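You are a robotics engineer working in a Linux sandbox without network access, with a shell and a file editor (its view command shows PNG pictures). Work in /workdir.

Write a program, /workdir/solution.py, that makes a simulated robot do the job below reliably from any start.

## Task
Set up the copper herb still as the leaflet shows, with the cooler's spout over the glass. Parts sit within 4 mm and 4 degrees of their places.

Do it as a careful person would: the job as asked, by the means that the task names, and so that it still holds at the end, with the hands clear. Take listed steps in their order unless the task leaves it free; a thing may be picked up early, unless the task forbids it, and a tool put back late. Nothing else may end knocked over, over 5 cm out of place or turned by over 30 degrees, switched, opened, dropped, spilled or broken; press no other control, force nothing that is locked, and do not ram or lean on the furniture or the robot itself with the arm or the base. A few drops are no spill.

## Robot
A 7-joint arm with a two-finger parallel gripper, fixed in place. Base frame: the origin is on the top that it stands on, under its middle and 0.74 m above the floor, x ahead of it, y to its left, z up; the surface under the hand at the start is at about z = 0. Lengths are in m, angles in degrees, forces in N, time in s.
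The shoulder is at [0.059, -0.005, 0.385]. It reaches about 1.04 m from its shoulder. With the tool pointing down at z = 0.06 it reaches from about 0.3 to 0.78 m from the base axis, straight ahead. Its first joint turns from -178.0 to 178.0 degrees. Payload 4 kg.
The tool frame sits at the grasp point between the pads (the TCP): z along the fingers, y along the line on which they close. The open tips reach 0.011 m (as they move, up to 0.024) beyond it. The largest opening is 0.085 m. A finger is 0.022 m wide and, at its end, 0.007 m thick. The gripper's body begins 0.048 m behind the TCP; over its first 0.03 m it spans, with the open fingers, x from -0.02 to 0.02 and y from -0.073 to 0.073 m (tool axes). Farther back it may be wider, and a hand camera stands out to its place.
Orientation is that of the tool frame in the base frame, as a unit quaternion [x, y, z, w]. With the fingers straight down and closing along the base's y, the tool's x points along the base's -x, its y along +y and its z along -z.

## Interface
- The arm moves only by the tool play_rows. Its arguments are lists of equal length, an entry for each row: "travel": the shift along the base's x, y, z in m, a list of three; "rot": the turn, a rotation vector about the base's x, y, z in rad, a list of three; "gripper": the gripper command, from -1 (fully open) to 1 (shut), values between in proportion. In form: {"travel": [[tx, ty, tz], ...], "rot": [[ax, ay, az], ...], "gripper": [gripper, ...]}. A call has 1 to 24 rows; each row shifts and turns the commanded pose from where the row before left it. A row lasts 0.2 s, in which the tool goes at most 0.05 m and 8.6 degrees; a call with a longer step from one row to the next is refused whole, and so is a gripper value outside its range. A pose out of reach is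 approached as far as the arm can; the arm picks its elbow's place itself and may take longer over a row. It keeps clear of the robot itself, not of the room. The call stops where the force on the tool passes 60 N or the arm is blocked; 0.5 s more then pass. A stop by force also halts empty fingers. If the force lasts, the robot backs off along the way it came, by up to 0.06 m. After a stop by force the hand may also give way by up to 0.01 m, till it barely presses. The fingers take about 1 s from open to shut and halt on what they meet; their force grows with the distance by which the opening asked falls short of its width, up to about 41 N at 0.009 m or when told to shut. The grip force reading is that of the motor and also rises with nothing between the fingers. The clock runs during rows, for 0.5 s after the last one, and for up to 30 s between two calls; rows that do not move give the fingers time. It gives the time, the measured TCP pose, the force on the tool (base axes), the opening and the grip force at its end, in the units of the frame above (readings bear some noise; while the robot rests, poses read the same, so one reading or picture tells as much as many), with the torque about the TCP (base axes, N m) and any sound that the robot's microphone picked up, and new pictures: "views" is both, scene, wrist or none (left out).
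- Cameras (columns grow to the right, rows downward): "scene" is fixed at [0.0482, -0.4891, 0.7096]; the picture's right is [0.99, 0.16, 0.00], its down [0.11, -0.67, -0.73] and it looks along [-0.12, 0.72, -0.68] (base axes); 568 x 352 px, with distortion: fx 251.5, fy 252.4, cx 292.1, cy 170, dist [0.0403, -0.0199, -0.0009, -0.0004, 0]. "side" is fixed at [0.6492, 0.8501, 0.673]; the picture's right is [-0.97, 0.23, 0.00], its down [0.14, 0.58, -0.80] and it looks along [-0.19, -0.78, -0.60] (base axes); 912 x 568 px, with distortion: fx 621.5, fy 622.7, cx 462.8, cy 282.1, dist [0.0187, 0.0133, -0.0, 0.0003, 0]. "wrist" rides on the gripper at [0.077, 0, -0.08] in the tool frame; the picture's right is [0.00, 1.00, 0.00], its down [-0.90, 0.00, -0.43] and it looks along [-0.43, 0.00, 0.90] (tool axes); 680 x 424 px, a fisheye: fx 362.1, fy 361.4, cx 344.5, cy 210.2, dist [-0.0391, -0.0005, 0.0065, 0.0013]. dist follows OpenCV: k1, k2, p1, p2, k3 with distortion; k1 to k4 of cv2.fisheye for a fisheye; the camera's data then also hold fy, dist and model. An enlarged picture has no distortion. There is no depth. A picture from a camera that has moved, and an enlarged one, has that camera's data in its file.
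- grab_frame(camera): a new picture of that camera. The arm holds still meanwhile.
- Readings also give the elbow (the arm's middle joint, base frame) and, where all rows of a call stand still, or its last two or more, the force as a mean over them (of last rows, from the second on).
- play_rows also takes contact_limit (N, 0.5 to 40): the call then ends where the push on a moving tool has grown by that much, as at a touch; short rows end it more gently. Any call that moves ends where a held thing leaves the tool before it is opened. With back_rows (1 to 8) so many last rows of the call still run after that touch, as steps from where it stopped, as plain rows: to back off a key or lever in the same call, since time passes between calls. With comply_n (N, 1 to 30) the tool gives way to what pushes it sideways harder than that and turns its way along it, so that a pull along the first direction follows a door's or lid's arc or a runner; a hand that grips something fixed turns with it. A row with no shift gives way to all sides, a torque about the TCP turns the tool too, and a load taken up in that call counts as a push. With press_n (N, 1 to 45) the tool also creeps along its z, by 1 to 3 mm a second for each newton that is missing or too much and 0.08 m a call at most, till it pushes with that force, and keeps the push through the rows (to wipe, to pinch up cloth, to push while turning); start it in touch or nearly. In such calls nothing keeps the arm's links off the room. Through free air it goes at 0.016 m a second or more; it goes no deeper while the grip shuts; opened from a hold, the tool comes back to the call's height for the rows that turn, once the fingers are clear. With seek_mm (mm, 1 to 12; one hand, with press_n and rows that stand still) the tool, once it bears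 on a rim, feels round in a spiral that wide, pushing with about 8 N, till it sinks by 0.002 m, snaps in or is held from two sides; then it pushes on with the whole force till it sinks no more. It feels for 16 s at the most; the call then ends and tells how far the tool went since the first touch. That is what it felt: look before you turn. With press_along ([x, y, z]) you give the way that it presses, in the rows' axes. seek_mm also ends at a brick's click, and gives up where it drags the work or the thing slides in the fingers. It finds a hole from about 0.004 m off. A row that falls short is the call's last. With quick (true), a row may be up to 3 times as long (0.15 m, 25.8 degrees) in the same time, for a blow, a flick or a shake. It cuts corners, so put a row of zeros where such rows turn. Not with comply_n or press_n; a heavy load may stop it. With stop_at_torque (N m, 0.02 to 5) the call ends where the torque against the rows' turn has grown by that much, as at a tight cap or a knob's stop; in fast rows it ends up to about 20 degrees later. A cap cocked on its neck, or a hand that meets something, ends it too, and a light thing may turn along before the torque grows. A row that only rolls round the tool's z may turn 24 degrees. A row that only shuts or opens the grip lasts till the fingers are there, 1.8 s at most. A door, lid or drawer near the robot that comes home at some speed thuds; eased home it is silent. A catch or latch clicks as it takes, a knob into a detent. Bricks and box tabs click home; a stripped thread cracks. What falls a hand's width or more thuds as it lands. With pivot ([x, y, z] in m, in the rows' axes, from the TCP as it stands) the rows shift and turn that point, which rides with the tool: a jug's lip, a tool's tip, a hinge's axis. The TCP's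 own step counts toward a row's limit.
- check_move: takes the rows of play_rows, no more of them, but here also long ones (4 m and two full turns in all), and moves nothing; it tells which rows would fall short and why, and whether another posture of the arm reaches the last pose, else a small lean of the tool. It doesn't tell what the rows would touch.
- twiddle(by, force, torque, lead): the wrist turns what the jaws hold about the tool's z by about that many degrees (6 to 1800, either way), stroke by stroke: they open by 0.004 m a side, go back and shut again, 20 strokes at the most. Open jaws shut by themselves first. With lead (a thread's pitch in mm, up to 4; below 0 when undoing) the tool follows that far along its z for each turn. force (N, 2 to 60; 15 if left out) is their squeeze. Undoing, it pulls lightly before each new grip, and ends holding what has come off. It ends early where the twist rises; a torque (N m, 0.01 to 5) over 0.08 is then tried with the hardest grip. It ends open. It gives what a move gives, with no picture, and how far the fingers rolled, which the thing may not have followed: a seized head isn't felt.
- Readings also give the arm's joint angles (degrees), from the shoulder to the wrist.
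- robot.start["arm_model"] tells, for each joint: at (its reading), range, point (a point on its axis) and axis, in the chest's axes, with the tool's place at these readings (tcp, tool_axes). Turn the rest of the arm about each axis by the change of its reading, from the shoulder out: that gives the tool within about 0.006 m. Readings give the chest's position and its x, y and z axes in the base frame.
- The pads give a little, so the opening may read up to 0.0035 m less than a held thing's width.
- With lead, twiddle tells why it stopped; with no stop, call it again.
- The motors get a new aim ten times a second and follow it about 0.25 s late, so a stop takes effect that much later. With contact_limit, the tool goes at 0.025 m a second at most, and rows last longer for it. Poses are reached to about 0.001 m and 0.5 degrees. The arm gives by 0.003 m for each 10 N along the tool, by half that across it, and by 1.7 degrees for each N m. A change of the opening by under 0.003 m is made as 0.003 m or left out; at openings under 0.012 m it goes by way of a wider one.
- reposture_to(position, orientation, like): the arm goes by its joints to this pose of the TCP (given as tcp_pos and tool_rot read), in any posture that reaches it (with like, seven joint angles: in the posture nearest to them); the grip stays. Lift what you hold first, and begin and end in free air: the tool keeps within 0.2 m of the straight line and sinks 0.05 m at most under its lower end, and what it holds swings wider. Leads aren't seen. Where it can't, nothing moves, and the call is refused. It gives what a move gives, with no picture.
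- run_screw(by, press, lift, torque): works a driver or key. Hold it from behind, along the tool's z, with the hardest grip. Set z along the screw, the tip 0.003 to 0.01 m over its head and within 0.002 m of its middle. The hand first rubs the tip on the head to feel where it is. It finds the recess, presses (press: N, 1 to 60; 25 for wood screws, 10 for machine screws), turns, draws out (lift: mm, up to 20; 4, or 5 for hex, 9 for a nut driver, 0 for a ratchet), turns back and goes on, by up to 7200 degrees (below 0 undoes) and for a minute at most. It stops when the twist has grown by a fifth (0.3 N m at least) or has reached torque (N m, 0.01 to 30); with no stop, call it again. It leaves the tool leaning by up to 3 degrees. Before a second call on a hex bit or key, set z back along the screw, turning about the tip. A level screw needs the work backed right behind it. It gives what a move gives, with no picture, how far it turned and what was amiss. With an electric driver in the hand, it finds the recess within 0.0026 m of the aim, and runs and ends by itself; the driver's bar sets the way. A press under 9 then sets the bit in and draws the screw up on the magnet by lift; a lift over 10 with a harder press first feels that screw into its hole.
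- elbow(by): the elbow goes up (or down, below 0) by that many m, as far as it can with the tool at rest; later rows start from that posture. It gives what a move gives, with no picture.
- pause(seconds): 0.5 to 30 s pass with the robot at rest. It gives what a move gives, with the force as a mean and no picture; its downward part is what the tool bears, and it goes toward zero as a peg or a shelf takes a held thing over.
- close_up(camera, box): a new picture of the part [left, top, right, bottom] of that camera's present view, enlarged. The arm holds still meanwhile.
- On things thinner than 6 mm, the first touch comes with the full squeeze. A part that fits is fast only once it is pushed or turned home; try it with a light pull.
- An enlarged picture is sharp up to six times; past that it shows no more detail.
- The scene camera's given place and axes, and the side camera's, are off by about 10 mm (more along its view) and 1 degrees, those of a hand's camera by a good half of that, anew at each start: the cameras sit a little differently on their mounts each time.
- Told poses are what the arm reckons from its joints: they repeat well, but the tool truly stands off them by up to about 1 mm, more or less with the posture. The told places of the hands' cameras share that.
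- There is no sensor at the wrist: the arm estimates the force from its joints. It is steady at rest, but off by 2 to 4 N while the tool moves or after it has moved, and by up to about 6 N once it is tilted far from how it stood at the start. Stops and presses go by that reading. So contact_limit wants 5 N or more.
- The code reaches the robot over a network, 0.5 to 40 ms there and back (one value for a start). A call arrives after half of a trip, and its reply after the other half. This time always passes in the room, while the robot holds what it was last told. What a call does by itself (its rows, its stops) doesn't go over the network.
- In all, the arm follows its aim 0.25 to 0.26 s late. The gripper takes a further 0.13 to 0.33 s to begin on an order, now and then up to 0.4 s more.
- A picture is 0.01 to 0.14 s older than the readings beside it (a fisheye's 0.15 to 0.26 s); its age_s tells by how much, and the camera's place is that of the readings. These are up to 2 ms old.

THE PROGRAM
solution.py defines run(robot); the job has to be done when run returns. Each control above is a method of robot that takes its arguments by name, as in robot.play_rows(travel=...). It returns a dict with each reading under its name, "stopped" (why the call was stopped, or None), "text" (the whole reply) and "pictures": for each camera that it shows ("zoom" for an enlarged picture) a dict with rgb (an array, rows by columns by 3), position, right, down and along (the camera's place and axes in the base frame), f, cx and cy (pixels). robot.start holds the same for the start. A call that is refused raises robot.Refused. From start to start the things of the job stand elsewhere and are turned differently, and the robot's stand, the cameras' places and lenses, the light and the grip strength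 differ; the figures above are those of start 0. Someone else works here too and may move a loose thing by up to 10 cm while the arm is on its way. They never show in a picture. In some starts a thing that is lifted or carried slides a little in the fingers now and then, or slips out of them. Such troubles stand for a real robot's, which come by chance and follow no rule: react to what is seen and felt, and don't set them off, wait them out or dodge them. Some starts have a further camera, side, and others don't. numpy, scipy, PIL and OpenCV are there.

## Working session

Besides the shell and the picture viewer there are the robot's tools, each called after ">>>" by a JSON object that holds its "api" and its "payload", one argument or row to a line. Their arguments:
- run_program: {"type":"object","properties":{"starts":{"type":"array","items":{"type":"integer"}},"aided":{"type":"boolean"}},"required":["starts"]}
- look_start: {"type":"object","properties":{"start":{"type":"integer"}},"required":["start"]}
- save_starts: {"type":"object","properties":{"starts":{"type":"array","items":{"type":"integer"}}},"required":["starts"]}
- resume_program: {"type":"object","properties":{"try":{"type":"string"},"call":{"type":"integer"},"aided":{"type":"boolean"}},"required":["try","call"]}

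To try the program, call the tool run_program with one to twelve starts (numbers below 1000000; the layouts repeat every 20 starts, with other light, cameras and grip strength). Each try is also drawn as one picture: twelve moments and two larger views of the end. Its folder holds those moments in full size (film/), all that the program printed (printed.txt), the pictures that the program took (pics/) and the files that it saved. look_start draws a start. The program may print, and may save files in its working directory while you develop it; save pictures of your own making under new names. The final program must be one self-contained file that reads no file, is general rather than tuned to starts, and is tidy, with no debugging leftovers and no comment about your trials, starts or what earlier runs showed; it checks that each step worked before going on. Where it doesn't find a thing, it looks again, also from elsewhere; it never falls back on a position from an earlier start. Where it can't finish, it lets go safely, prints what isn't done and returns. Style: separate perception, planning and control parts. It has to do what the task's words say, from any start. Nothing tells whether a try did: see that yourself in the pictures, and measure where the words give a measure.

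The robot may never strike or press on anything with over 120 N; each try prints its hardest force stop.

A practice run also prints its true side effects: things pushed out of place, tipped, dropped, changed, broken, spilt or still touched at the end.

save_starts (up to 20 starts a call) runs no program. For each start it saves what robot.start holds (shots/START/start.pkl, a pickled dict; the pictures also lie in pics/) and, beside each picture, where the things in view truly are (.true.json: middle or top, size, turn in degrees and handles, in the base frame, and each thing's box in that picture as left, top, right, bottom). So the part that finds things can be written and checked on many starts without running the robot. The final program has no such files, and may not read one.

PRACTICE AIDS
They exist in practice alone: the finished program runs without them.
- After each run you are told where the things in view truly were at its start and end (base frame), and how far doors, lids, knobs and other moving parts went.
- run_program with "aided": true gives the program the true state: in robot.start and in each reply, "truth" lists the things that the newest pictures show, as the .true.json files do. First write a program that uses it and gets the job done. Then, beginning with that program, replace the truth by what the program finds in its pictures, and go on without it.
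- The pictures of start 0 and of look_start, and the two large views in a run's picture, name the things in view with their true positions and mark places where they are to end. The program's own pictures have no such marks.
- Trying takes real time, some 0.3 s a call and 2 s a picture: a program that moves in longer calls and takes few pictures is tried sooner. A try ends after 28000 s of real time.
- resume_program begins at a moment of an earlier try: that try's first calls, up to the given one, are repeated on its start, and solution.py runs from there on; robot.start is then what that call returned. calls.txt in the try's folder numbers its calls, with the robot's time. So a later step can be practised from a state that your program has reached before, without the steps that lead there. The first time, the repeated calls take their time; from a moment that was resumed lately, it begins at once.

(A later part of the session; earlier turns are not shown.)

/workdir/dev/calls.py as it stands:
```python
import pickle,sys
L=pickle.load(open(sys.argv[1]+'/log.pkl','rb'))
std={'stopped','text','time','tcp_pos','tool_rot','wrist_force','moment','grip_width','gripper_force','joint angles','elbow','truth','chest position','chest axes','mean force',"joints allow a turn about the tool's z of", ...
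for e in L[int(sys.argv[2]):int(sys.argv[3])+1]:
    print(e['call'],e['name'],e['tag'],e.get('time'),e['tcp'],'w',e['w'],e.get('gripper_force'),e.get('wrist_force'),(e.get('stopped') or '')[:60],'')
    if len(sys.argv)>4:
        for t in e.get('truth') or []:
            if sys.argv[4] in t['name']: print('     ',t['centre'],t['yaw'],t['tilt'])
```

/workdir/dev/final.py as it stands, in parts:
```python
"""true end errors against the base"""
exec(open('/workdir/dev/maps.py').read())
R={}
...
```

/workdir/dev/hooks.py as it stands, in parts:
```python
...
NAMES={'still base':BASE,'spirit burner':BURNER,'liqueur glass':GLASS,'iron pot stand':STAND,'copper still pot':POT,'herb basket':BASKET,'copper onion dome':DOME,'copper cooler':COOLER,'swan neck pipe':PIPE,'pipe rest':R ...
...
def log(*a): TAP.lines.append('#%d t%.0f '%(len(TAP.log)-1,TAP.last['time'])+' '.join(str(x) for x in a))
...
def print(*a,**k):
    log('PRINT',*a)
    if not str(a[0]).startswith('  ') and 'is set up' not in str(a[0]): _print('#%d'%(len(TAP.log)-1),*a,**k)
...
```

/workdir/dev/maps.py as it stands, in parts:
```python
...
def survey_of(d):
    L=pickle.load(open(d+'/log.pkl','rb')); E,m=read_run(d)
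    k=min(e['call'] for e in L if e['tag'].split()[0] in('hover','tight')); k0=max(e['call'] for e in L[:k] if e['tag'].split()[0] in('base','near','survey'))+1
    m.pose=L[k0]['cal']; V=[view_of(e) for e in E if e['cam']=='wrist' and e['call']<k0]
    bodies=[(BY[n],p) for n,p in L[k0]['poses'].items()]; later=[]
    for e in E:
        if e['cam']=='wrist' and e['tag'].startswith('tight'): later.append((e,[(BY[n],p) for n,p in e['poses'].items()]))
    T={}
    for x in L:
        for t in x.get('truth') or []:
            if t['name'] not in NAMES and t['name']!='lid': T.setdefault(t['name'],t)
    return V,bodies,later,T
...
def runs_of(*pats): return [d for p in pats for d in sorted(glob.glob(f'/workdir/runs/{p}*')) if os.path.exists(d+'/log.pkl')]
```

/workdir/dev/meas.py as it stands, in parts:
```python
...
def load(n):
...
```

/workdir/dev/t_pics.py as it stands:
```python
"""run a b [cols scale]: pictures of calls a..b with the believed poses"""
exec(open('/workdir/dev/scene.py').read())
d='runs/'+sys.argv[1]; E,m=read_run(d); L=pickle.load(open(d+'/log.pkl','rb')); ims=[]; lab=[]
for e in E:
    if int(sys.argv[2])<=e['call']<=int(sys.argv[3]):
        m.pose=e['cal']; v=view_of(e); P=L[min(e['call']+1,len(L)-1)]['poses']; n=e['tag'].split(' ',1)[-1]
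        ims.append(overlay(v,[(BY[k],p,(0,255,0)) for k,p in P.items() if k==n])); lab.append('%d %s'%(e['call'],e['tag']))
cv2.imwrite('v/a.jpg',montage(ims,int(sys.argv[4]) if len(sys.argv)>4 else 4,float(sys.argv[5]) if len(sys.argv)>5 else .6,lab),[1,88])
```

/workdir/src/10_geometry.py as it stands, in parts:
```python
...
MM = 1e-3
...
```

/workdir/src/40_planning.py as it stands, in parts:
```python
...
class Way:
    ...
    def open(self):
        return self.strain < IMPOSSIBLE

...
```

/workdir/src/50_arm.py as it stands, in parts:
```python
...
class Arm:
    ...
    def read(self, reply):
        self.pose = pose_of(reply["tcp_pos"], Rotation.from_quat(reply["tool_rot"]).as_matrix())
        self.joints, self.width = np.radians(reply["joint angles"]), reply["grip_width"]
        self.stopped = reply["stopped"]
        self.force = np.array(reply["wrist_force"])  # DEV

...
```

```bash
cd /workdir && cat > dev/nudged.py <<'EOF'
"""things that moved while they were not the part in hand"""
exec(open('/workdir/dev/maps.py').read())
for d in runs_of(*sys.argv[1:]):
    L=pickle.load(open(d+'/log.pkl','rb')); T={}; out=[]
    for e in L:
        for t in e.get('truth') or []:
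            n=t['name']
            if n=='lid': continue
            if n in T:
                c0,t0=T[n]; dist=np.linalg.norm(np.subtract(t['centre'],t0['centre']))/MM
                part=NAMES.get(n); tags={x['tag'] for x in L[c0:e['call']+1]}
                own=part is not None and any(g.endswith(part.name) and g.split()[0] in('shut','above','touch','done','under') or g=='open '+part.name for g in tags)
                if dist>2.5 and not own: out.append('%s %.0fmm #%d-%d(%s)'%(n[-10:],dist,c0,e['call'],e['tag']))
            T[n]=(e['call'],t)
    if out: print(d[-12:],'; '.join(out[:5]))
EOF
python dev/nudged.py 030 034 | cut -c1-260; python dev/calls.py runs/034_start120 105 108 stand | cut -c1-150
```

```text
/030_start26 rit burner 56mm #44-45(hover spirit burner)
/030_start31  still pot 50mm #126-127(hover pot)
/030_start32  still pot 83mm #167-168(hover pot)
/030_start36  still pot 64mm #114-115(hover pot)
/030_start39 rit burner 48mm #43-44(near glass); rit burner 27mm #44-45(hover spirit burner)
034_start114 onion dome 3mm #267-268(above cooler)
034_start116  still pot 69mm #119-120(hover pot)
034_start117 erb basket 17mm #156-157(shut pot stand)
034_start120  pot stand 61mm #106-107(hover pot stand);  pot stand 7mm #108-109(hover pot stand)
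034_start123  still pot 59mm #118-119(hover pot)
105 pause hover pot stand 206.2 [0.6583, 0.3068, 0.1485] w 0.0305 0.0 [-2.3, -0.3, 0.7]  
      [0.684, 0.347, 0.029] -154.0 0
106 close_up hover pot stand None [0.6583, 0.3068, 0.1485] w 0.0305 None None  
      [0.684, 0.347, 0.029] -154.0 0
107 play_rows hover pot stand 210.8 [0.6542, 0.3251, 0.0755] w 0.032 0.2 [-1.1, -0.1, 0.6] stopped in row 18: the force on the tool changed by as much
      [0.636, 0.309, 0.029] -155.0 0
108 pause hover pot stand 213.4 [0.6542, 0.3251, 0.0757] w 0.0312 0.1 [-1.0, -0.2, 0.7]  
      [0.636, 0.309, 0.029] -155.0 0
```

```bash
cd /workdir && python dev/calls.py runs/034_start114 263 276 dome | cut -c1-130 | paste - - | cut -c1-170; grep -n 'cooler' runs/034_start114/log.txt | sed -n 4,16p | cut -c1-150
```

```text
263 pause above cooler 524.2 [0.5043, -0.2606, 0.2066] w 0.0572 21.6 [0.2, 0.4, -1.3]  	      [0.374, -0.289, 0.21] -18.0 0
264 close_up above cooler None [0.5043, -0.2606, 0.2066] w 0.0572 None None  	      [0.374, -0.289, 0.21] -18.0 0
265 pause above cooler 525.5 [0.5043, -0.2605, 0.2066] w 0.0572 21.1 [0.3, 0.4, -1.4]  	      [0.374, -0.289, 0.21] -18.0 0
266 grab_frame above cooler None [0.5043, -0.2605, 0.2066] w 0.0572 None None  	      [0.374, -0.289, 0.21] -18.0 0
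267 play_rows above cooler 526.3 [0.5049, -0.2605, 0.2041] w 0.0572 20.9 [0.1, -0.4, -1.6]  	      [0.374, -0.289, 0.21] -18.0 0
268 play_rows above cooler 531.2 [0.5046, -0.2612, 0.176] w 0.0572 21.4 [-0.6, -0.2, -1.3] stopped in row 22: the force on the too	      [0.376, -0.287, 0.21] -17.0 0
269 play_rows touch cooler 532.5 [0.5046, -0.2613, 0.1761] w 0.074 0.1 [0.3, 0.5, 1.1]  	      [0.376, -0.287, 0.21] -17.0 0
270 play_rows touch cooler 536.5 [0.4872, -0.2626, 0.2535] w 0.074 0.0 [0.1, -1.1, 1.9]  	      [0.376, -0.287, 0.21] -17.0 0
271 pause done cooler 537.5 [0.4873, -0.2626, 0.2535] w 0.074 0.0 [0.2, -1.1, 1.9]  	      [0.376, -0.287, 0.21] -17.0 0
272 close_up done cooler None [0.4873, -0.2626, 0.2535] w 0.074 None None  	      [0.376, -0.287, 0.21] -17.0 0
273 play_rows done cooler 539.6 [0.4872, -0.2626, 0.2534] w 0.036 0.0 [0.2, -1.1, 1.9]  	      [0.376, -0.287, 0.21] -17.0 0
274 play_rows done cooler 542.9 [0.642, -0.0922, 0.2427] w 0.036 0.1 [1.6, -0.1, 1.6]  	      [0.376, -0.287, 0.21] -17.0 0
275 play_rows done cooler 545.2 [0.6398, -0.0928, 0.1954] w 0.036 0.1 [1.4, -0.6, 1.4]  	      [0.376, -0.287, 0.21] -17.0 0
276 pause hover pipe 546.3 [0.6399, -0.0928, 0.1957] w 0.036 0.1 [1.4, -0.7, 1.3]  	      [0.376, -0.287, 0.21] -17.0 0
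94:#246 t495 plan cooler cost 0.8 depth 16 lean 0>0 tool 12>12 
95:#251 t505 hover cooler e0.43 c0.80 n420 lean 0.0 err [-0.  -1.1 -0.2] yaw 0.2 tilt 0
97:#254 t511 open cooler e0.43 c0.68 n391 lean 0.0 err [-0.4 -1.2 -0.1] yaw 0.2 tilt 0
99:#257 t514 shut cooler e0.41 c0.74 n322 lean 0.0 err [-0.3 -1.2 -0.1] yaw 0.2 tilt 0
102:#261 t522 above cooler e0.44 c0.75 n331 lean 1.0 err [-0.8 -0.3  1. ] yaw -0.4 tilt 1 change [ 0.3  2.9 -5.1] [-0.5  0.8  8.4]
104:#264 t524 above cooler e0.44 c0.79 n331 lean 0.1 err [-0.4 -0.1  0.1] yaw 0.1 tilt 0 change [ 0.  -0.   0.1] [-0.1 -0.   0. ]
106:#268 t531 touch cooler [ 0.2 -0.4  0.1] [-0.6 -0.2 -1.3] True
107:#272 t538 done cooler e0.40 c0.80 n396 lean 0.0 err [-0.2 -0.4  0.3] yaw -0.2 tilt 0
119:#307 t601 review cooler e0.50 c0.90 n909 lean 0.2 err [ 0.3 -0.6  0.3] yaw -0.5 tilt 0 change [ 0.5 -0.3  0. ] [ 0.2 -0.1 -0.3]
```

>>> {"api": "run_program", "payload": {
  "starts": [124,125,126,127,128,129,130,131,132,133,134,135],
  "aided": true
}}

```text
start 124: the program ran to its end; ended at 1134 s after 542 calls; force stops 0; side effects: none; picture: runs/035_start124/film.png
truly, at the start (base frame, m): still base middle [0.464, 0.184, 0.058], turned 39.0 degrees; spirit burner middle [0.663, 0.203, 0.02], turned -30.0 degrees; iron pot stand middle [0.797, 0.429, 0.029], turned 139.0 degrees; copper still pot middle [0.75, 0.135, 0.047], turned -132.0 degrees; herb basket middle [0.698, 0.341, 0.022], turned -19.0 degrees; copper onion dome middle [0.299, -0.137, 0.044], turned -101.0 degrees; liqueur glass middle [0.366, -0.023, 0.034], turned 10.0 degrees; copper cooler middle [0.471, -0.151, 0.053], turned 170.0 degrees; swan neck pipe middle [0.577, 0.013, 0.074], turned -150.0 degrees; lid middle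 [0.544, -0.375, 0.167], turned -135.0 degrees; leaflet middle [0.756, -0.129, 0.133], turned -136.0 degrees; pipe rest middle [0.577, 0.013, 0.04], turned -150.0 degrees; glass storage jar middle [0.544, -0.375, 0.082], turned -135.0 degrees; lid middle [0.453, -0.495, 0.246], turned -125.0 degrees; funnel middle [0.382, -0.339, 0.063], turned -115.0 degrees
truly, at the end (base frame, m): still base middle [0.464, 0.184, 0.058], turned 39.0 degrees; spirit burner middle [0.394, 0.127, 0.035], turned -100.0 degrees; iron pot stand middle [0.395, 0.128, 0.044], turned -168.0 degrees; copper still pot middle [0.394, 0.127, 0.113], turned 168.0 degrees; herb basket middle [0.394, 0.127, 0.154], turned 122.0 degrees; copper onion dome middle [0.394, 0.126, 0.21], turned -13.0 degrees; liqueur glass middle [0.55, 0.254, 0.049], turned 50.0 degrees; copper cooler middle [0.515, 0.226, 0.153], turned 39.0 degrees; swan neck pipe middle [0.446, 0.17, 0.249], turned 39.0 degrees
#113 Setback: the pot stand slipped out of the fingers.
#252 Setback: the herb basket is not where it should be.
#430 Setback: the dome slipped out of the fingers.

start 125: the program ran to its end; ended at 469 s after 250 calls; force stops 0; side effects: none; picture: runs/035_start125/film.png
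truly, at the start (base frame, m): still base middle [0.547, 0.222, 0.058], turned 1.0 degrees; spirit burner middle [0.264, 0.337, 0.02], turned -33.0 degrees; iron pot stand middle [0.288, 0.155, 0.029], turned 157.0 degrees; copper still pot middle [0.384, 0.391, 0.047], turned 4.0 degrees; herb basket middle [0.1, 0.29, 0.022], turned 83.0 degrees; copper onion dome middle [0.885, 0.353, 0.044], turned 51.0 degrees; liqueur glass middle [0.73, 0.108, 0.034], turned 58.0 degrees; copper cooler middle [0.75, 0.336, 0.053], turned 99.0 degrees; swan neck pipe middle [0.602, 0.34, 0.074], turned -4.0 degrees; pipe rest middle [0.602, 0.34, 0.04], turned -4.0 degrees
truly, at the end (base frame, m): still base middle [0.547, 0.222, 0.058], turned 1.0 degrees; spirit burner middle [0.458, 0.22, 0.035], turned -62.0 degrees; iron pot stand middle [0.456, 0.221, 0.044], turned 141.0 degrees; copper still pot middle [0.457, 0.222, 0.113], turned -11.0 degrees; herb basket middle [0.458, 0.222, 0.154], turned 38.0 degrees; copper onion dome middle [0.458, 0.222, 0.21], turned 5.0 degrees; liqueur glass middle [0.659, 0.225, 0.049], turned 74.0 degrees; copper cooler middle [0.613, 0.224, 0.153], turned 1.0 degrees; swan neck pipe middle [0.525, 0.223, 0.249], turned 1.0 degrees; pipe rest middle [0.602, 0.34, 0.04], turned -4.0 degrees

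start 126: the program ran to its end; ended at 644 s after 324 calls; force stops 0; side effects: none; picture: runs/035_start126/film.png
truly, at the start (base frame, m): still base middle [0.164, 0.322, 0.058], turned 124.0 degrees; spirit burner middle [0.352, 0.652, 0.02], turned -157.0 degrees; iron pot stand middle [0.125, 0.562, 0.029], turned 179.0 degrees; copper still pot middle [0.41, 0.53, 0.047], turned -170.0 degrees; herb basket middle [0.269, 0.592, 0.022], turned -88.0 degrees; copper onion dome middle [0.216, -0.074, 0.044], turned 28.0 degrees; liqueur glass middle [0.429, 0.33, 0.034], turned -70.0 degrees; copper cooler middle [0.356, 0.1, 0.053], turned -25.0 degrees; swan neck pipe middle [0.35, 0.301, 0.074], turned -90.0 degrees; leaflet middle [0.619, 0.353, 0.133], turned -86.0 degrees; lid middle [0.65, 0.02, 0.167], turned -90.0 degrees; glass storage jar middle [0.65, 0.02, 0.082], turned -90.0 degrees; pipe rest middle [0.35, 0.301, 0.04], turned -90.0 degrees; lid middle [0.67, -0.13, 0.246], turned -80.0 degrees; funnel middle [0.51, -0.07, 0.063], turned -70.0 degrees; liqueur bottle middle [0.67, -0.13, 0.127], turned -80.0 degrees
truly, at the end (base frame, m): still base middle [0.164, 0.322, 0.058], turned 124.0 degrees; spirit burner middle [0.215, 0.247, 0.035], turned 101.0 degrees; iron pot stand middle [0.214, 0.248, 0.044], turned 167.0 degrees; copper still pot middle [0.214, 0.247, 0.113], turned 111.0 degrees; herb basket middle [0.215, 0.247, 0.154], turned -131.0 degrees; copper onion dome middle [0.215, 0.247, 0.21], turned -28.0 degrees; liqueur glass middle [0.101, 0.417, 0.049], turned -111.0 degrees; copper cooler middle [0.128, 0.377, 0.153], turned 124.0 degrees; swan neck pipe middle [0.178, 0.304, 0.249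], turned 124.0 degrees; pipe rest middle [0.35, 0.301, 0.04], turned -90.0 degrees
#82 Setback: the glass is not where it should be.
#216 Setback: the dome slipped out of the fingers.

start 127: the program ran to its end; ended at 703 s after 343 calls; force stops 0; side effects: none; picture: runs/035_start127/film.png
truly, at the start (base frame, m): still base middle [0.331, -0.157, 0.058], turned 69.0 degrees; spirit burner middle [0.235, 0.357, 0.02], turned -150.0 degrees; iron pot stand middle [0.169, 0.218, 0.029], turned 128.0 degrees; copper still pot middle [0.408, 0.19, 0.047], turned -48.0 degrees; herb basket middle [0.302, 0.262, 0.022], turned -65.0 degrees; copper onion dome middle [0.672, -0.271, 0.044], turned -167.0 degrees; liqueur glass middle [0.623, -0.111, 0.034], turned -20.0 degrees; copper cooler middle [0.506, -0.308, 0.053], turned -81.0 degrees; swan neck pipe middle [0.521, -0.006, 0.074], turned -62.0 degrees; pipe rest middle [0.521, -0.006, 0.04], turned -62.0 degrees; leaflet middle [0.692, 0.23, 0.133], turned -47.0 degrees; lid middle [0.94, -0.021, 0.167], turned -45.0 degrees; funnel middle [0.905, -0.184, 0.063], turned -25.0 degrees
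truly, at the end (base frame, m): still base middle [0.331, -0.157, 0.058], turned 69.0 degrees; spirit burner middle [0.299, -0.241, 0.035], turned -113.0 degrees; iron pot stand middle [0.298, -0.241, 0.044], turned 19.0 degrees; copper still pot middle [0.299, -0.242, 0.113], turned -123.0 degrees; herb basket middle [0.299, -0.241, 0.154], turned 175.0 degrees; copper onion dome middle [0.3, -0.241, 0.21], turned 163.0 degrees; liqueur glass middle [0.37, -0.053, 0.049], turned -56.0 degrees; copper cooler middle [0.354, -0.096, 0.153], turned 70.0 degrees; swan neck pipe middle [0.323, -0.178, 0.249], turned 70.0 degrees
#229 Setback: the dome slipped out of the fingers.

start 128: the program ran to its end; ended at 626 s after 310 calls; force stops 0; side effects: none; picture: runs/035_start128/film.png
truly, at the start (base frame, m): still base middle [0.435, -0.116, 0.058], turned 129.0 degrees; spirit burner middle [0.336, 0.072, 0.02], turned -51.0 degrees; iron pot stand middle [0.272, 0.143, 0.029], turned 56.0 degrees; copper still pot middle [0.463, 0.143, 0.047], turned 33.0 degrees; herb basket middle [0.347, 0.22, 0.022], turned -35.0 degrees; copper onion dome middle [0.591, -0.273, 0.044], turned 38.0 degrees; liqueur glass middle [0.655, -0.353, 0.034], turned 65.0 degrees; copper cooler middle [0.717, -0.095, 0.053], turned -157.0 degrees; swan neck pipe middle [0.55, -0.036, 0.074], turned -55.0 degrees; pipe rest middle [0.55, -0.036, 0.04], turned -55.0 degrees; leaflet middle [0.72, 0.172, 0.133], turned -51.0 degrees; wicker basket middle [0.389, 0.474, 0.065], turned -43.0 degrees
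truly, at the end (base frame, m): still base middle [0.435, -0.116, 0.058], turned 129.0 degrees; spirit burner middle [0.491, -0.185, 0.035], turned -103.0 degrees; iron pot stand middle [0.49, -0.186, 0.044], turned 6.0 degrees; copper still pot middle [0.491, -0.185, 0.113], turned -12.0 degrees; herb basket middle [0.491, -0.186, 0.154], turned -110.0 degrees; copper onion dome middle [0.491, -0.186, 0.21], turned 38.0 degrees; liqueur glass middle [0.364, -0.029, 0.049], turned 138.0 degrees; copper cooler middle [0.394, -0.065, 0.153], turned 129.0 degrees; swan neck pipe middle [0.449, -0.133, 0.249], turned 128.0 degrees; pipe rest middle [0.549, -0.036, 0.04], turned -55.0 degrees
#244 Setback: the pipe slipped out of the fingers.

start 129: the program ran to its end; ended at 524 s after 269 calls; force stops 0; side effects: none; picture: runs/035_start129/film.png
truly, at the start (base frame, m): still base middle [0.339, 0.139, 0.058], turned 150.0 degrees; spirit burner middle [0.423, 0.269, 0.02], turned 4.0 degrees; iron pot stand middle [0.742, 0.22, 0.029], turned -133.0 degrees; copper still pot middle [0.614, 0.136, 0.047], turned -158.0 degrees; herb basket middle [0.645, 0.346, 0.022], turned -139.0 degrees; copper onion dome middle [0.199, -0.04, 0.044], turned 126.0 degrees; liqueur glass middle [0.285, -0.261, 0.034], turned 61.0 degrees; copper cooler middle [0.342, -0.136, 0.053], turned 133.0 degrees; swan neck pipe middle [0.5, -0.028, 0.074], turned -123.0 degrees
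truly, at the end (base frame, m): still base middle [0.339, 0.139, 0.058], turned 150.0 degrees; spirit burner middle [0.416, 0.094, 0.035], turned -11.0 degrees; iron pot stand middle [0.416, 0.093, 0.044], turned 153.0 degrees; copper still pot middle [0.417, 0.094, 0.113], turned -143.0 degrees; herb basket middle [0.417, 0.095, 0.154], turned 176.0 degrees; copper onion dome middle [0.417, 0.095, 0.21], turned 95.0 degrees; liqueur glass middle [0.242, 0.197, 0.049], turned -15.0 degrees; copper cooler middle [0.282, 0.172, 0.153], turned 150.0 degrees; swan neck pipe middle [0.359, 0.129, 0.249], turned 150.0 degrees

start 130: the program ran to its end; ended at 510 s after 257 calls; force stops 0; side effects: none; picture: runs/035_start130/film.png
truly, at the start (base frame, m): still base middle [0.535, 0.169, 0.058], turned 14.0 degrees; spirit burner middle [0.098, 0.407, 0.02], turned 97.0 degrees; iron pot stand middle [0.238, 0.312, 0.029], turned 1.0 degrees; copper still pot middle [0.369, 0.396, 0.047], turned 82.0 degrees; herb basket middle [0.297, 0.174, 0.022], turned -109.0 degrees; copper onion dome middle [0.895, 0.215, 0.044], turned 109.0 degrees; liqueur glass middle [0.752, 0.151, 0.034], turned -109.0 degrees; copper cooler middle [0.784, 0.42, 0.053], turned -113.0 degrees; swan neck pipe middle [0.566, 0.421, 0.074], turned -17.0 degrees; ball of twine middle [0.01, 0.38, 0.035], turned 0.0 degrees
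truly, at the end (base frame, m): still base middle [0.535, 0.169, 0.058], turned 14.0 degrees; spirit burner middle [0.449, 0.147, 0.035], turned -129.0 degrees; iron pot stand middle [0.449, 0.147, 0.044], turned -46.0 degrees; copper still pot middle [0.449, 0.146, 0.113], turned 52.0 degrees; herb basket middle [0.449, 0.147, 0.154], turned -154.0 degrees; copper onion dome middle [0.449, 0.148, 0.21], turned -162.0 degrees; liqueur glass middle [0.645, 0.198, 0.049], turned 147.0 degrees; copper cooler middle [0.598, 0.186, 0.153], turned 14.0 degrees; swan neck pipe middle [0.514, 0.164, 0.249], turned 15.0 degrees

start 131: the program ran to its end; ended at 490 s after 258 calls; force stops 0; side effects: none; picture: runs/035_start131/film.png
truly, at the start (base frame, m): still base middle [0.399, 0.156, 0.058], turned 142.0 degrees; spirit burner middle [0.487, 0.246, 0.02], turned -145.0 degrees; iron pot stand middle [0.631, 0.366, 0.029], turned 137.0 degrees; copper still pot middle [0.669, 0.095, 0.047], turned -137.0 degrees; herb basket middle [0.762, 0.214, 0.022], turned 179.0 degrees; copper onion dome middle [0.399, -0.186, 0.044], turned -38.0 degrees; liqueur glass middle [0.362, -0.092, 0.034], turned -122.0 degrees; copper cooler middle [0.229, -0.172, 0.053], turned -23.0 degrees; swan neck pipe middle [0.553, -0.05, 0.074], turned -105.0 degrees; pipe rest middle [0.553, -0.05, 0.04], turned -105.0 degrees
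truly, at the end (base frame, m): still base middle [0.399, 0.156, 0.058], turned 142.0 degrees; spirit burner middle [0.471, 0.1, 0.035], turned -168.0 degrees; iron pot stand middle [0.47, 0.101, 0.044], turned 130.0 degrees; copper still pot middle [0.471, 0.102, 0.113], turned -137.0 degrees; herb basket middle [0.472, 0.102, 0.154], turned 119.0 degrees; copper onion dome middle [0.471, 0.102, 0.21], turned -8.0 degrees; liqueur glass middle [0.311, 0.224, 0.049], turned 35.0 degrees; copper cooler middle [0.348, 0.197, 0.153], turned 143.0 degrees; swan neck pipe middle [0.418, 0.143, 0.249], turned 142.0 degrees; pipe rest middle [0.553, -0.05, 0.04], turned -105.0 degrees

start 132: the program ran to its end; ended at 650 s after 334 calls; force stops 0; side effects: none; picture: runs/035_start132/film.png
truly, at the start (base frame, m): still base middle [0.598, 0.188, 0.058], turned 97.0 degrees; spirit burner middle [0.411, 0.222, 0.02], turned 79.0 degrees; iron pot stand middle [0.212, 0.347, 0.029], turned 92.0 degrees; copper still pot middle [0.358, 0.396, 0.047], turned 103.0 degrees; herb basket middle [0.294, 0.21, 0.022], turned 23.0 degrees; copper onion dome middle [0.883, 0.203, 0.044], turned -72.0 degrees; liqueur glass middle [0.728, 0.215, 0.034], turned 126.0 degrees; copper cooler middle [0.713, 0.452, 0.053], turned -148.0 degrees; swan neck pipe middle [0.533, 0.414, 0.074], turned -2.0 degrees; pipe rest middle [0.533, 0.414, 0.04], turned -2.0 degrees; leaflet middle [0.547, 0.644, 0.133], turned -5.0 degrees
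truly, at the end (base frame, m): still base middle [0.598, 0.188, 0.058], turned 97.0 degrees; spirit burner middle [0.608, 0.099, 0.035], turned 65.0 degrees; iron pot stand middle [0.609, 0.098, 0.044], turned 39.0 degrees; copper still pot middle [0.609, 0.099, 0.113], turned 70.0 degrees; herb basket middle [0.609, 0.099, 0.154], turned 42.0 degrees; copper onion dome middle [0.609, 0.098, 0.21], turned -118.0 degrees; liqueur glass middle [0.583, 0.299, 0.049], turned 87.0 degrees; copper cooler middle [0.589, 0.252, 0.153], turned 97.0 degrees; swan neck pipe middle [0.601, 0.165, 0.249], turned 98.0 degrees
#132 Setback: the pot slipped out of the fingers.

start 133: the program ran to its end; ended at 1734 s after 667 calls; force stops 0; side effects: none; picture: runs/035_start133/film.png
truly, at the start (base frame, m): still base middle [0.412, -0.146, 0.058], turned 51.0 degrees; spirit burner middle [0.189, -0.018, 0.02], turned 179.0 degrees; iron pot stand middle [0.185, 0.226, 0.029], turned 57.0 degrees; copper still pot middle [0.371, 0.128, 0.047], turned -44.0 degrees; herb basket middle [0.277, 0.291, 0.022], turned 96.0 degrees; copper onion dome middle [0.635, -0.358, 0.044], turned 63.0 degrees; liqueur glass middle [0.562, -0.193, 0.034], turned -16.0 degrees; copper cooler middle [0.677, -0.139, 0.053], turned -125.0 degrees; swan neck pipe middle [0.535, 0.053, 0.074], turned -44.0 degrees; leaflet middle [0.642, 0.201, 0.133], turned -43.0 degrees; pipe rest middle [0.535, 0.053, 0.04], turned -44.0 degrees; lid middle [0.94, -0.021, 0.167], turned -45.0 degrees
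truly, at the end (base frame, m): still base middle [0.412, -0.146, 0.058], turned 51.0 degrees; spirit burner middle [0.355, -0.216, 0.035], turned 119.0 degrees; iron pot stand middle [0.356, -0.217, 0.044], turned 14.0 degrees; copper still pot middle [0.356, -0.217, 0.113], turned -104.0 degrees; herb basket middle [0.356, -0.217, 0.154], turned 64.0 degrees; copper onion dome middle [0.308, -0.311, 0.031], turned 180.0 degrees; liqueur glass middle [0.483, -0.06, 0.049], turned 5.0 degrees; copper cooler middle [0.421, -0.121, 0.165], turned 75.0 degrees; swan neck pipe middle [0.62, -0.187, 0.008], turned 40.0 degrees
#114 Setback: the pot stand slipped out of the fingers.
#202 Setback: the herb basket is not where it should be.
#323 Setback: the pipe is not where it should be.
#468 Setback: there is nothing under the pipe to bear it.
#507 The cooler seems to be out of place.
#507 The dome seems to be out of place.
#572 Setback: the arm finds no safe way to move the dome.
#583 Setback: the arm finds no safe way to move the dome.
#595 Setback: the arm finds no safe way to move the dome.
#608 Setback: the arm finds no safe way to move the dome.
#618 Setback: the arm finds no safe way to move the dome.
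#630 Setback: the arm finds no safe way to move the dome.
#645 Setback: the arm finds no safe way to move the dome.
#655 Setback: the arm finds no safe way to move the dome.
#665 Setback: the arm finds no safe way to move the dome.
#665 Not in place: dome, cooler, pipe

start 134: the program ran to its end; ended at 468 s after 245 calls; force stops 0; side effects: none; picture: runs/035_start134/film.png
truly, at the start (base frame, m): still base middle [0.462, -0.269, 0.058], turned 12.0 degrees; spirit burner middle [0.404, 0.001, 0.02], turned 63.0 degrees; iron pot stand middle [0.308, -0.101, 0.029], turned 167.0 degrees; copper still pot middle [0.521, 0.074, 0.047], turned -101.0 degrees; herb basket middle [0.266, 0.14, 0.022], turned -12.0 degrees; copper onion dome middle [0.845, -0.39, 0.044], turned 57.0 degrees; liqueur glass middle [0.705, -0.332, 0.034], turned 113.0 degrees; copper cooler middle [0.793, -0.22, 0.053], turned 23.0 degrees; swan neck pipe middle [0.667, -0.062, 0.074], turned -27.0 degrees
truly, at the end (base frame, m): still base middle [0.462, -0.269, 0.058], turned 12.0 degrees; spirit burner middle [0.373, -0.289, 0.035], turned 30.0 degrees; iron pot stand middle [0.374, -0.288, 0.044], turned 151.0 degrees; copper still pot middle [0.374, -0.288, 0.113], turned -86.0 degrees; herb basket middle [0.374, -0.289, 0.154], turned -57.0 degrees; copper onion dome middle [0.373, -0.289, 0.21], turned -63.0 degrees; liqueur glass middle [0.571, -0.246, 0.049], turned 35.0 degrees; copper cooler middle [0.526, -0.255, 0.153], turned 12.0 degrees; swan neck pipe middle [0.439, -0.274, 0.249], turned 12.0 degrees

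start 135: the program ran to its end; ended at 686 s after 328 calls; force stops 0; side effects: none; picture: runs/035_start135/film.png
truly, at the start (base frame, m): still base middle [0.338, -0.135, 0.058], turned -96.0 degrees; spirit burner middle [0.26, 0.082, 0.02], turned -97.0 degrees; iron pot stand middle [0.208, 0.188, 0.029], turned -70.0 degrees; copper still pot middle [0.428, 0.178, 0.047], turned -55.0 degrees; herb basket middle [0.296, 0.273, 0.022], turned -172.0 degrees; copper onion dome middle [0.756, -0.256, 0.044], turned 164.0 degrees; liqueur glass middle [0.582, 0.075, 0.034], turned -8.0 degrees; copper cooler middle [0.634, -0.174, 0.053], turned 93.0 degrees; swan neck pipe middle [0.539, -0.024, 0.074], turned -33.0 degrees; wicker basket middle [0.354, 0.509, 0.065], turned -43.0 degrees; ball of twine middle [0.134, 0.403, 0.035], turned -45.0 degrees; leaflet middle [0.715, 0.191, 0.133], turned -46.0 degrees
truly, at the end (base frame, m): still base middle [0.338, -0.135, 0.058], turned -96.0 degrees; spirit burner middle [0.347, -0.047, 0.035], turned 2.0 degrees; iron pot stand middle [0.346, -0.045, 0.044], turned -134.0 degrees; copper still pot middle [0.346, -0.045, 0.113], turned -55.0 degrees; herb basket middle [0.346, -0.044, 0.154], turned -169.0 degrees; copper onion dome middle [0.346, -0.045, 0.21], turned -76.0 degrees; liqueur glass middle [0.328, -0.246, 0.049], turned 2.0 degrees; copper cooler middle [0.331, -0.2, 0.153], turned -96.0 degrees; swan neck pipe middle [0.34, -0.113, 0.249], turned -95.0 degrees
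#182 Setback: the herb basket is not where it should be.
```

```bash
cd /workdir; awk -F'[# ]' '$2>=305 && $2<=575' runs/035_start133/log.txt | grep -v 'hand kept\|PRINT     \|hand spout' | cut -c1-165
```

```text
#307 t633 shut pipe e0.49 c0.98 n145 lean 0.0 err [ 0.4 -0.4  0.3] yaw 0.8 tilt 0
#312 t644 above pipe e0.53 c0.82 n160 lean 2.9 err [-0.5  0.4  0. ] yaw -0.6 tilt 2 change [ 3.1 -0.6  3.2] [ 2.9  0.6 -0.9]
#315 t646 above pipe e0.54 c0.82 n159 lean 0.2 err [-0.5 -0.1  1. ] yaw -0.2 tilt 1 change [-0.  0. -0.] [0. 0. 0.]
#317 t647 under still base e0.55 c0.93 n94 lean 0.0 err [ 0.6 -0.6 -0. ] yaw -0.1 tilt 0 change [ 0.3  0.4 -0. ] [0. 0. 0.]
#319 t652 touch pipe [-0.3 -0.2  0.8] [ 0.6 -0.6 -1.6] True
#323 t658 done pipe e0.11 c0.18 n265 lean 0.0 err [203.7 -29.3 240.3] yaw -49.2 tilt 94
#323 t658 PRINT Setback: the pipe is not where it should be.
#336 t680 cand pipe e0.23 c1.00 n243 lean 92.9 err [-3.8  2.9 -1.9] yaw 0.9 tilt 94
#346 t728 found pipe e0.47 c0.89 n1006 lean 94.9 err [-0.1 -0.9  0.3] yaw -0.4 tilt 94
#346 t728 tight pipe 52.9
#357 t772 plan pipe cost 67.7 depth 0 lean 95>94 tool 35>34 
#357 t772 access pipe 10.20405662301283 8.798427869205783
#362 t797 hover pipe e0.51 c0.98 n321 lean 94.9 err [ 0.2 -0.5  0.4] yaw -0.3 tilt 94
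#365 t802 open pipe e0.42 c1.00 n242 lean 94.9 err [ 0.7 -0.4  0.5] yaw -1.0 tilt 94
#368 t805 shut pipe e0.41 c0.99 n185 lean 94.9 err [ 1.2 -0.2  0.5] yaw -0.4 tilt 94
#374 t822 above pipe e0.65 c0.79 n184 lean 93.1 err [-0.  -1.3  0.2] yaw -0.1 tilt 93 change [ 0.5 -0.6  1.1] [-1.   0.8  0.8]
#376 t824 under still base e0.32 c0.56 n219 lean 0.0 err [-1.  -1.6 -0. ] yaw 0.1 tilt 0 change [-1.5  1.  -0. ] [0.  0.  0.1]
#378 t828 touch pipe [-0.  -0.5 -2.9] [-2.   0.6 -0.2] True
#382 t834 done pipe e0.46 c0.77 n320 lean 94.0 err [-1.2 -1.8  0.7] yaw -1.5 tilt 94
#382 t834 tight pipe 68.9
#394 t878 plan pipe cost 83.9 depth 0 lean 94>94 tool 2>2 
#394 t878 access pipe 2.5111111111111106 2.5111111111111106
#400 t911 hover pipe e0.54 c1.00 n283 lean 94.0 err [ 0.3 -0.4  1.2] yaw -0.4 tilt 94
#403 t916 open pipe e0.43 c1.00 n265 lean 94.0 err [0.6 0.2 1.4] yaw -1.0 tilt 94
#406 t919 shut pipe e0.42 c1.00 n162 lean 94.0 err [0.  0.1 1.4] yaw -0.5 tilt 94
#410 t924 above pipe e0.67 c0.83 n184 lean 96.4 err [0.2 0.2 0.6] yaw 0.0 tilt 94 change [ 0.2 -0.5 -0.1] [ 2.4  0.3 -3.2]
#413 t926 above pipe e0.66 c0.75 n171 lean 94.1 err [ 0.1 -0.1  1.2] yaw -0.4 tilt 91 change [-0.1  0.1 -0. ] [ 0.   0.  -0.2]
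#415 t927 under still base e0.86 c1.00 n58 lean 0.0 err [-0.7  0.7 -0. ] yaw -0.3 tilt 0 change [ 0.4  2.3 -0. ] [ 0.   0.  -0.2]
#417 t931 touch pipe [ 0.4  0.  -1.8] [-0.6  0.4  0.5] True
#421 t937 done pipe e0.55 c0.85 n271 lean 94.0 err [-0.7  0.   1.4] yaw -0.1 tilt 94
#421 t937 tight pipe 90.6
#433 t969 plan pipe cost 90.7 depth 12 lean 94>0 tool 34>105 
#433 t969 access pipe 2.5111111111111106 2.5111111111111106
#440 t996 hover pipe e0.31 c0.63 n338 lean 94.0 err [0.6 2.3 0.5] yaw -0.2 tilt 94
#443 t1002 open pipe e0.32 c0.62 n215 lean 94.0 err [1.1 3.5 0.4] yaw -0.2 tilt 94
#446 t1005 shut pipe e0.41 c0.85 n196 lean 94.0 err [1.2 2.7 0.4] yaw 0.5 tilt 94
#451 t1015 above pipe e0.55 c0.87 n187 lean 1.1 err [1.5 1.7 1.8] yaw 0.3 tilt 1 change [-2.1 -0.   0.9] [-0.3 -0.7 -1.3]
#453 t1016 under still base e0.00 c0.00 n0 lean 0.0 err [ 0.8 -1.1 -0. ] yaw -0.1 tilt 0 change [ 0. -0. -0.] [0. 0. 0.]
#455 t1022 touch pipe [-0.7 -0.3 -7.2] [ 1.3 -3.  -0.9] False
#457 t1023 touch pipe e0.55 c0.85 n103 lean 0.3 err [0.6 1.  0.8] yaw -0.1 tilt 0 change [-0.2 -0.   0.1] [-0.   0.  -0.2]
#462 t1035 above pipe e0.59 c0.77 n190 lean 94.2 err [0.  1.1 0.6] yaw -0.0 tilt 94 change [-0.3 -0.3 -0.4] [-0.   0.  -0.1]
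#464 t1036 under still base e0.55 c0.79 n157 lean 0.0 err [-1.3 -0.2 -0. ] yaw -0.5 tilt 0 change [-0.6  2.2 -0. ] [ 0.   0.  -0.4]
#466 t1042 touch pipe [-0.3  0.1 -1.1] [-1.2 -0.1 -0.3] True
#468 t1046 PRINT Setback: there is nothing under the pipe to bear it.
#483 t1075 cand pipe e0.39 c0.90 n824 lean 94.0 err [-0.2 -0.4  1.4] yaw 0.6 tilt 94
#496 t1117 found pipe e0.52 c0.75 n1026 lean 94.0 err [ 0.5 -0.3  0.4] yaw -0.3 tilt 94
#507 t1144 review cooler e0.07 c0.75 n998 lean 2.7 err [ 34.9  22.6 -13.1] yaw -24.0 tilt 64 change [-0.9 -2.6 -0.9] [ 2.5 -1.   0.4]
#507 t1144 PRINT The cooler seems to be out of place.
#507 t1144 review dome e0.11 c0.01 n596 lean 1.1 err [ 48.3  92.8 180.4] yaw 0.0 tilt 120 change [ 1.5 -0.4  1.3] [ 0.4  1.  -0. ]
#507 t1144 PRINT The dome seems to be out of place.
#507 t1144 review herb basket e0.53 c0.69 n744 lean 0.1 err [ 0.1 -0.9  0.1] yaw 0.0 tilt 0 change [1.2 0.7 0.1] [0.1 0.1 0. ]
#507 t1144 review pot e0.55 c0.94 n743 lean 0.2 err [-0.  -0.4 -0. ] yaw 0.0 tilt 0 change [-0.2  0.3  0. ] [-0.   0.2  0. ]
#507 t1144 review pot stand e0.39 c0.93 n660 lean 0.3 err [-0.2 -0.7  0.7] yaw 0.0 tilt 0 change [0.  0.5 0.9] [-0.3  0.2 -0. ]
#507 t1144 review glass e0.26 c0.68 n693 lean 0.6 err [ 0.4 -0.9  0.4] yaw 0.0 tilt 0 change [-0.8 -0.7  0.4] [-0.5  0.3  0. ]
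#507 t1144 review spirit burner e0.00 c0.00 n0 lean 0.0 err [ 0.2 -0.6  0. ] yaw 0.0 tilt 0 change [-0.  0. -0.] [0. 0. 0.]
#507 t1144 review still base e0.33 c0.83 n1794 lean 0.0 err [ 0.3 -1.  -0. ] yaw -0.4 tilt 0 change [-0.2  0.4 -0. ] [ 0.   0.  -0.3]
#525 t1178 cand dome e0.29 c0.97 n588 lean 120.0 err [-1.2 -1.   1.1] yaw 0.0 tilt 120
#534 t1204 found dome e0.54 c0.96 n1047 lean 119.5 err [ 0.1 -0.4  0. ] yaw 0.0 tilt 120
#550 t1239 cand cooler e0.43 c0.93 n677 lean 64.2 err [ 0.4 -0.4 -0.2] yaw -0.7 tilt 64
#559 t1271 found cooler e0.47 c0.95 n1238 lean 64.1 err [-0.3 -0.6  0.7] yaw -0.1 tilt 64
#559 t1271 tight dome None
#572 t1312 access dome 1000.0 1000.0
#572 t1312 PRINT Setback: the arm finds no safe way to move the dome.
#572 t1312 tight dome None
```

View /workdir/runs/035_start133/film.png

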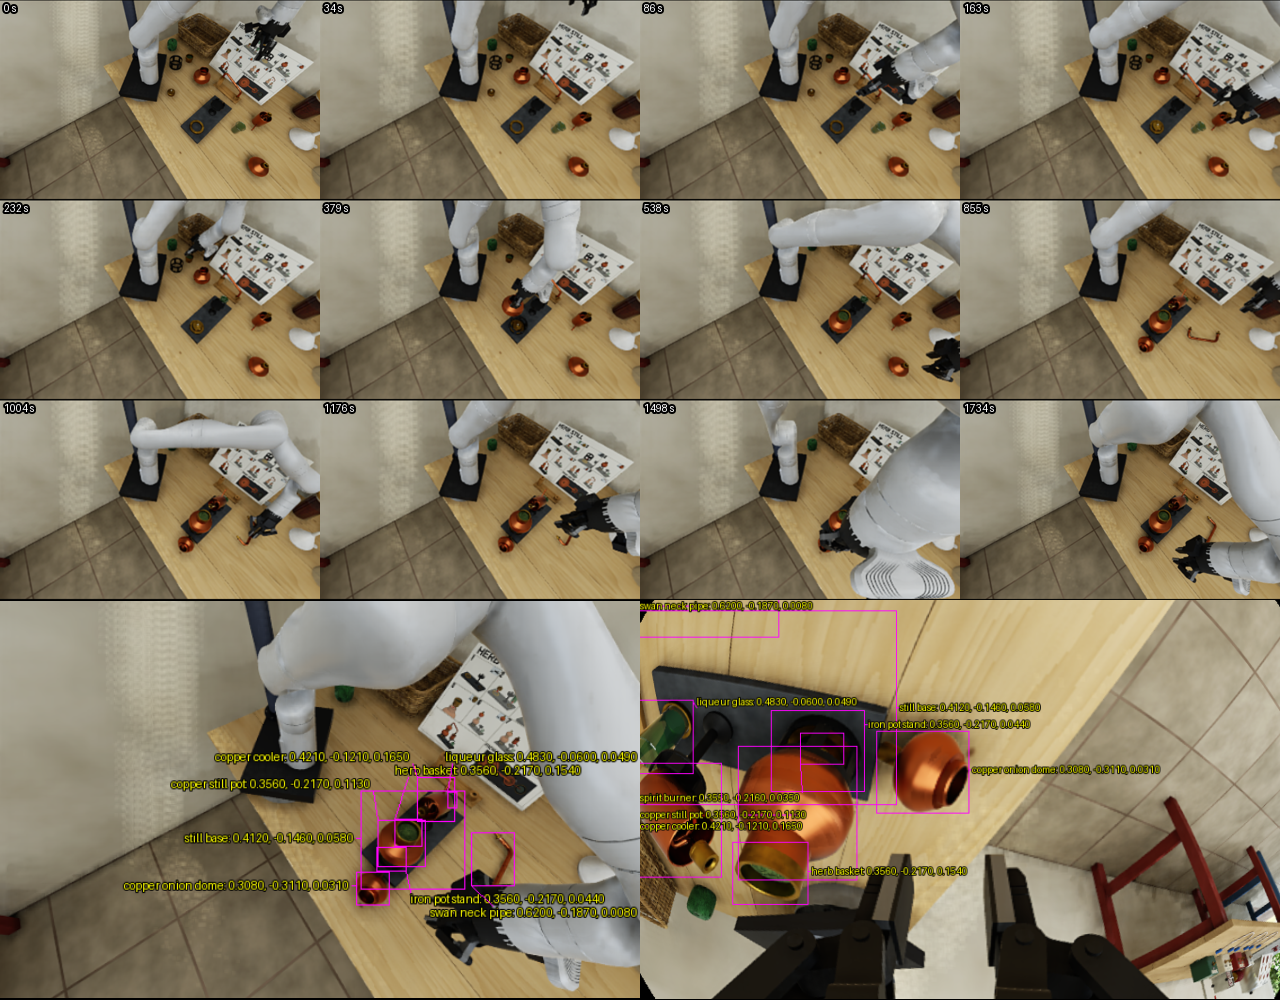

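```bash
cd /workdir && cat > dev/track.py <<'EOF'
"""python dev/track.py run a b name name ..."""
import pickle,sys,numpy as np
from scipy.spatial.transform import Rotation as R
np.set_printoptions(precision=2,suppress=True)
L=pickle.load(open('/workdir/runs/'+sys.argv[1]+'/log.pkl','rb'))
for e in L[int(sys.argv[2]):int(sys.argv[3])+1]:
    if e['name'] in('close_up','grab_frame'): continue
    M=R.from_quat(e['rot']).as_matrix()
    print(e['call'],e['name'][:5],e.get('time'),e['tcp'],'y',M[:,1],'z',M[:,2],'w',e['w'],e.get('gripper_force'),e.get('wrist_force'),(e.get('stopped') or '')[:40])
    print('      ',' | '.join('%s %s y%.0f t%.0f'%(n,t['centre'],t['yaw'],t['tilt']) for n in sys.argv[4:] for t in e.get('truth') or [] if n in t['name']))
EOF
python dev/track.py 035_start133 313 322 'neck' dome cooler | cut -c1-190; grep 'plan pipe' runs/035_start133/log.txt | head -1; python - <<'EOF'
import pickle
L=pickle.load(open('/workdir/runs/035_start133/log.pkl','rb'))
for k in (319,320,321): print(k,L[k]['text'][:420].replace('\n',' | '))
EOF
```

```text
313 play_ 644.7 [0.4005, -0.1656, 0.3122] y [ 0.64 -0.69 -0.35] z [-0.48  0.   -0.88] w 0.0115 41.8 [-0.6, 0.6, -1.1] 
       neck [0.399, -0.164, 0.275] y51 t1 | dome [0.297, -0.301, 0.031] y-162 t120 | cooler [0.455, -0.096, 0.153] y51 t0
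314 pause 645.7 [0.4004, -0.1657, 0.3123] y [ 0.64 -0.69 -0.35] z [-0.48  0.   -0.88] w 0.0115 41.7 [-0.7, -0.1, -1.3] 
       neck [0.399, -0.164, 0.275] y51 t1 | dome [0.297, -0.301, 0.031] y-162 t120 | cooler [0.455, -0.096, 0.153] y51 t0
316 pause 646.9 [0.4004, -0.1657, 0.3123] y [ 0.64 -0.69 -0.35] z [-0.48  0.   -0.88] w 0.0115 41.8 [-0.8, -0.2, -1.2] 
       neck [0.399, -0.164, 0.275] y51 t1 | dome [0.297, -0.301, 0.031] y-162 t120 | cooler [0.455, -0.096, 0.153] y51 t0
318 play_ 647.7 [0.4003, -0.1661, 0.3089] y [ 0.63 -0.69 -0.35] z [-0.48  0.   -0.88] w 0.0115 41.7 [-1.5, 0.6, -0.1] 
       neck [0.399, -0.164, 0.271] y51 t1 | dome [0.297, -0.301, 0.031] y-162 t120 | cooler [0.455, -0.096, 0.153] y51 t0
319 play_ 652.0 [0.4, -0.1662, 0.2861] y [ 0.64 -0.69 -0.35] z [-0.48  0.   -0.88] w 0.0115 42.0 [0.6, -0.6, -1.6] stopped in row 19: the force on the tool
       neck [0.398, -0.164, 0.249] y51 t1 | dome [0.297, -0.301, 0.031] y-162 t120 | cooler [0.454, -0.096, 0.153] y52 t0
320 play_ 653.1 [0.4001, -0.1663, 0.2862] y [ 0.64 -0.69 -0.35] z [-0.48  0.   -0.88] w 0.0282 0.0 [0.0, -1.8, 0.0] 
       neck [0.32, -0.229, 0.13] y73 t64 | dome [0.297, -0.301, 0.031] y-162 t120 | cooler [0.409, -0.126, 0.167] y94 t75
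321 play_ 656.8 [0.4391, -0.1665, 0.3559] y [ 0.63 -0.69 -0.35] z [-0.48  0.   -0.88] w 0.0282 0.0 [-2.1, 0.4, -2.6] 
       neck [0.193, -0.134, 0.008] y101 t94 | dome [0.308, -0.311, 0.031] y180 t120 | cooler [0.421, -0.121, 0.165] y75 t64
322 pause 657.8 [0.4389, -0.1666, 0.3558] y [ 0.63 -0.69 -0.35] z [-0.48  0.01 -0.88] w 0.0282 0.0 [-2.1, 0.5, -2.6] 
       neck [0.193, -0.134, 0.008] y101 t94 | dome [0.308, -0.311, 0.031] y180 t120 | cooler [0.421, -0.121, 0.165] y75 t64
#295 t612 plan pipe cost 7.3 depth 12 lean 0>0 tool 31>31 
319 time: 652.0 | tcp_pos: [0.4, -0.1662, 0.2861] | tool_rot: [0.891, 0.381, -0.226, -0.097] | wrist_force: [0.6, -0.6, -1.6] | moment: [0.19, 0.41, 0.05] | grip_width: 0.0115 | gripper_force: 42.0 | joint angles: [-37.6, 40.5, -32.1, 84.9, 23.4, 89.8, 46.7] | elbow: [0.2712, -0.1701, 0.707] | joints allow a turn about the tool's z of: [300.0, -160.0] | chest position: [-0.0002, -0.0001, 0.3848] | chest axes: [[1.0, 0.0, 0.0], [0.0, 1.0, 0.0]
320 time: 653.1 | tcp_pos: [0.4001, -0.1663, 0.2862] | tool_rot: [0.891, 0.381, -0.226, -0.097] | wrist_force: [0.0, -1.8, 0.0] | mean force: [-0.1, -1.81, 0.03] | moment: [0.3, 0.21, -0.07] | grip_width: 0.0282 | gripper_force: 0.0 | joint angles: [-37.7, 40.5, -32.1, 84.8, 23.4, 89.8, 46.7] | elbow: [0.2712, -0.171, 0.707] | joints allow a turn about the tool's z of: [300.0, -160.0] | chest position: [-0.0002, -0.0001, 0.3848] | chest axes: [
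321 time: 656.8 | tcp_pos: [0.4391, -0.1665, 0.3559] | tool_rot: [0.892, 0.378, -0.227, -0.098] | wrist_force: [-2.1, 0.4, -2.6] | moment: [-0.11, 0.05, 0.0] | grip_width: 0.0282 | gripper_force: 0.0 | joint angles: [-33.8, 40.8, -31.6, 69.5, 22.1, 103.8, 49.1] | elbow: [0.2831, -0.1571, 0.7058] | joints allow a turn about the tool's z of: [290.0, -140.0] | chest position: [-0.0002, -0.0001, 0.3848] | chest axes: [[1.0, 0.0, 0.0], [0.0, 1.0, 
```

```bash
cd /workdir && python dev/t_pics.py 035_start133 304 324 && python -c "
import cv2; print(cv2.imread('/workdir/v/a.jpg').shape)"
```

```text
(816, 1632, 3)
```

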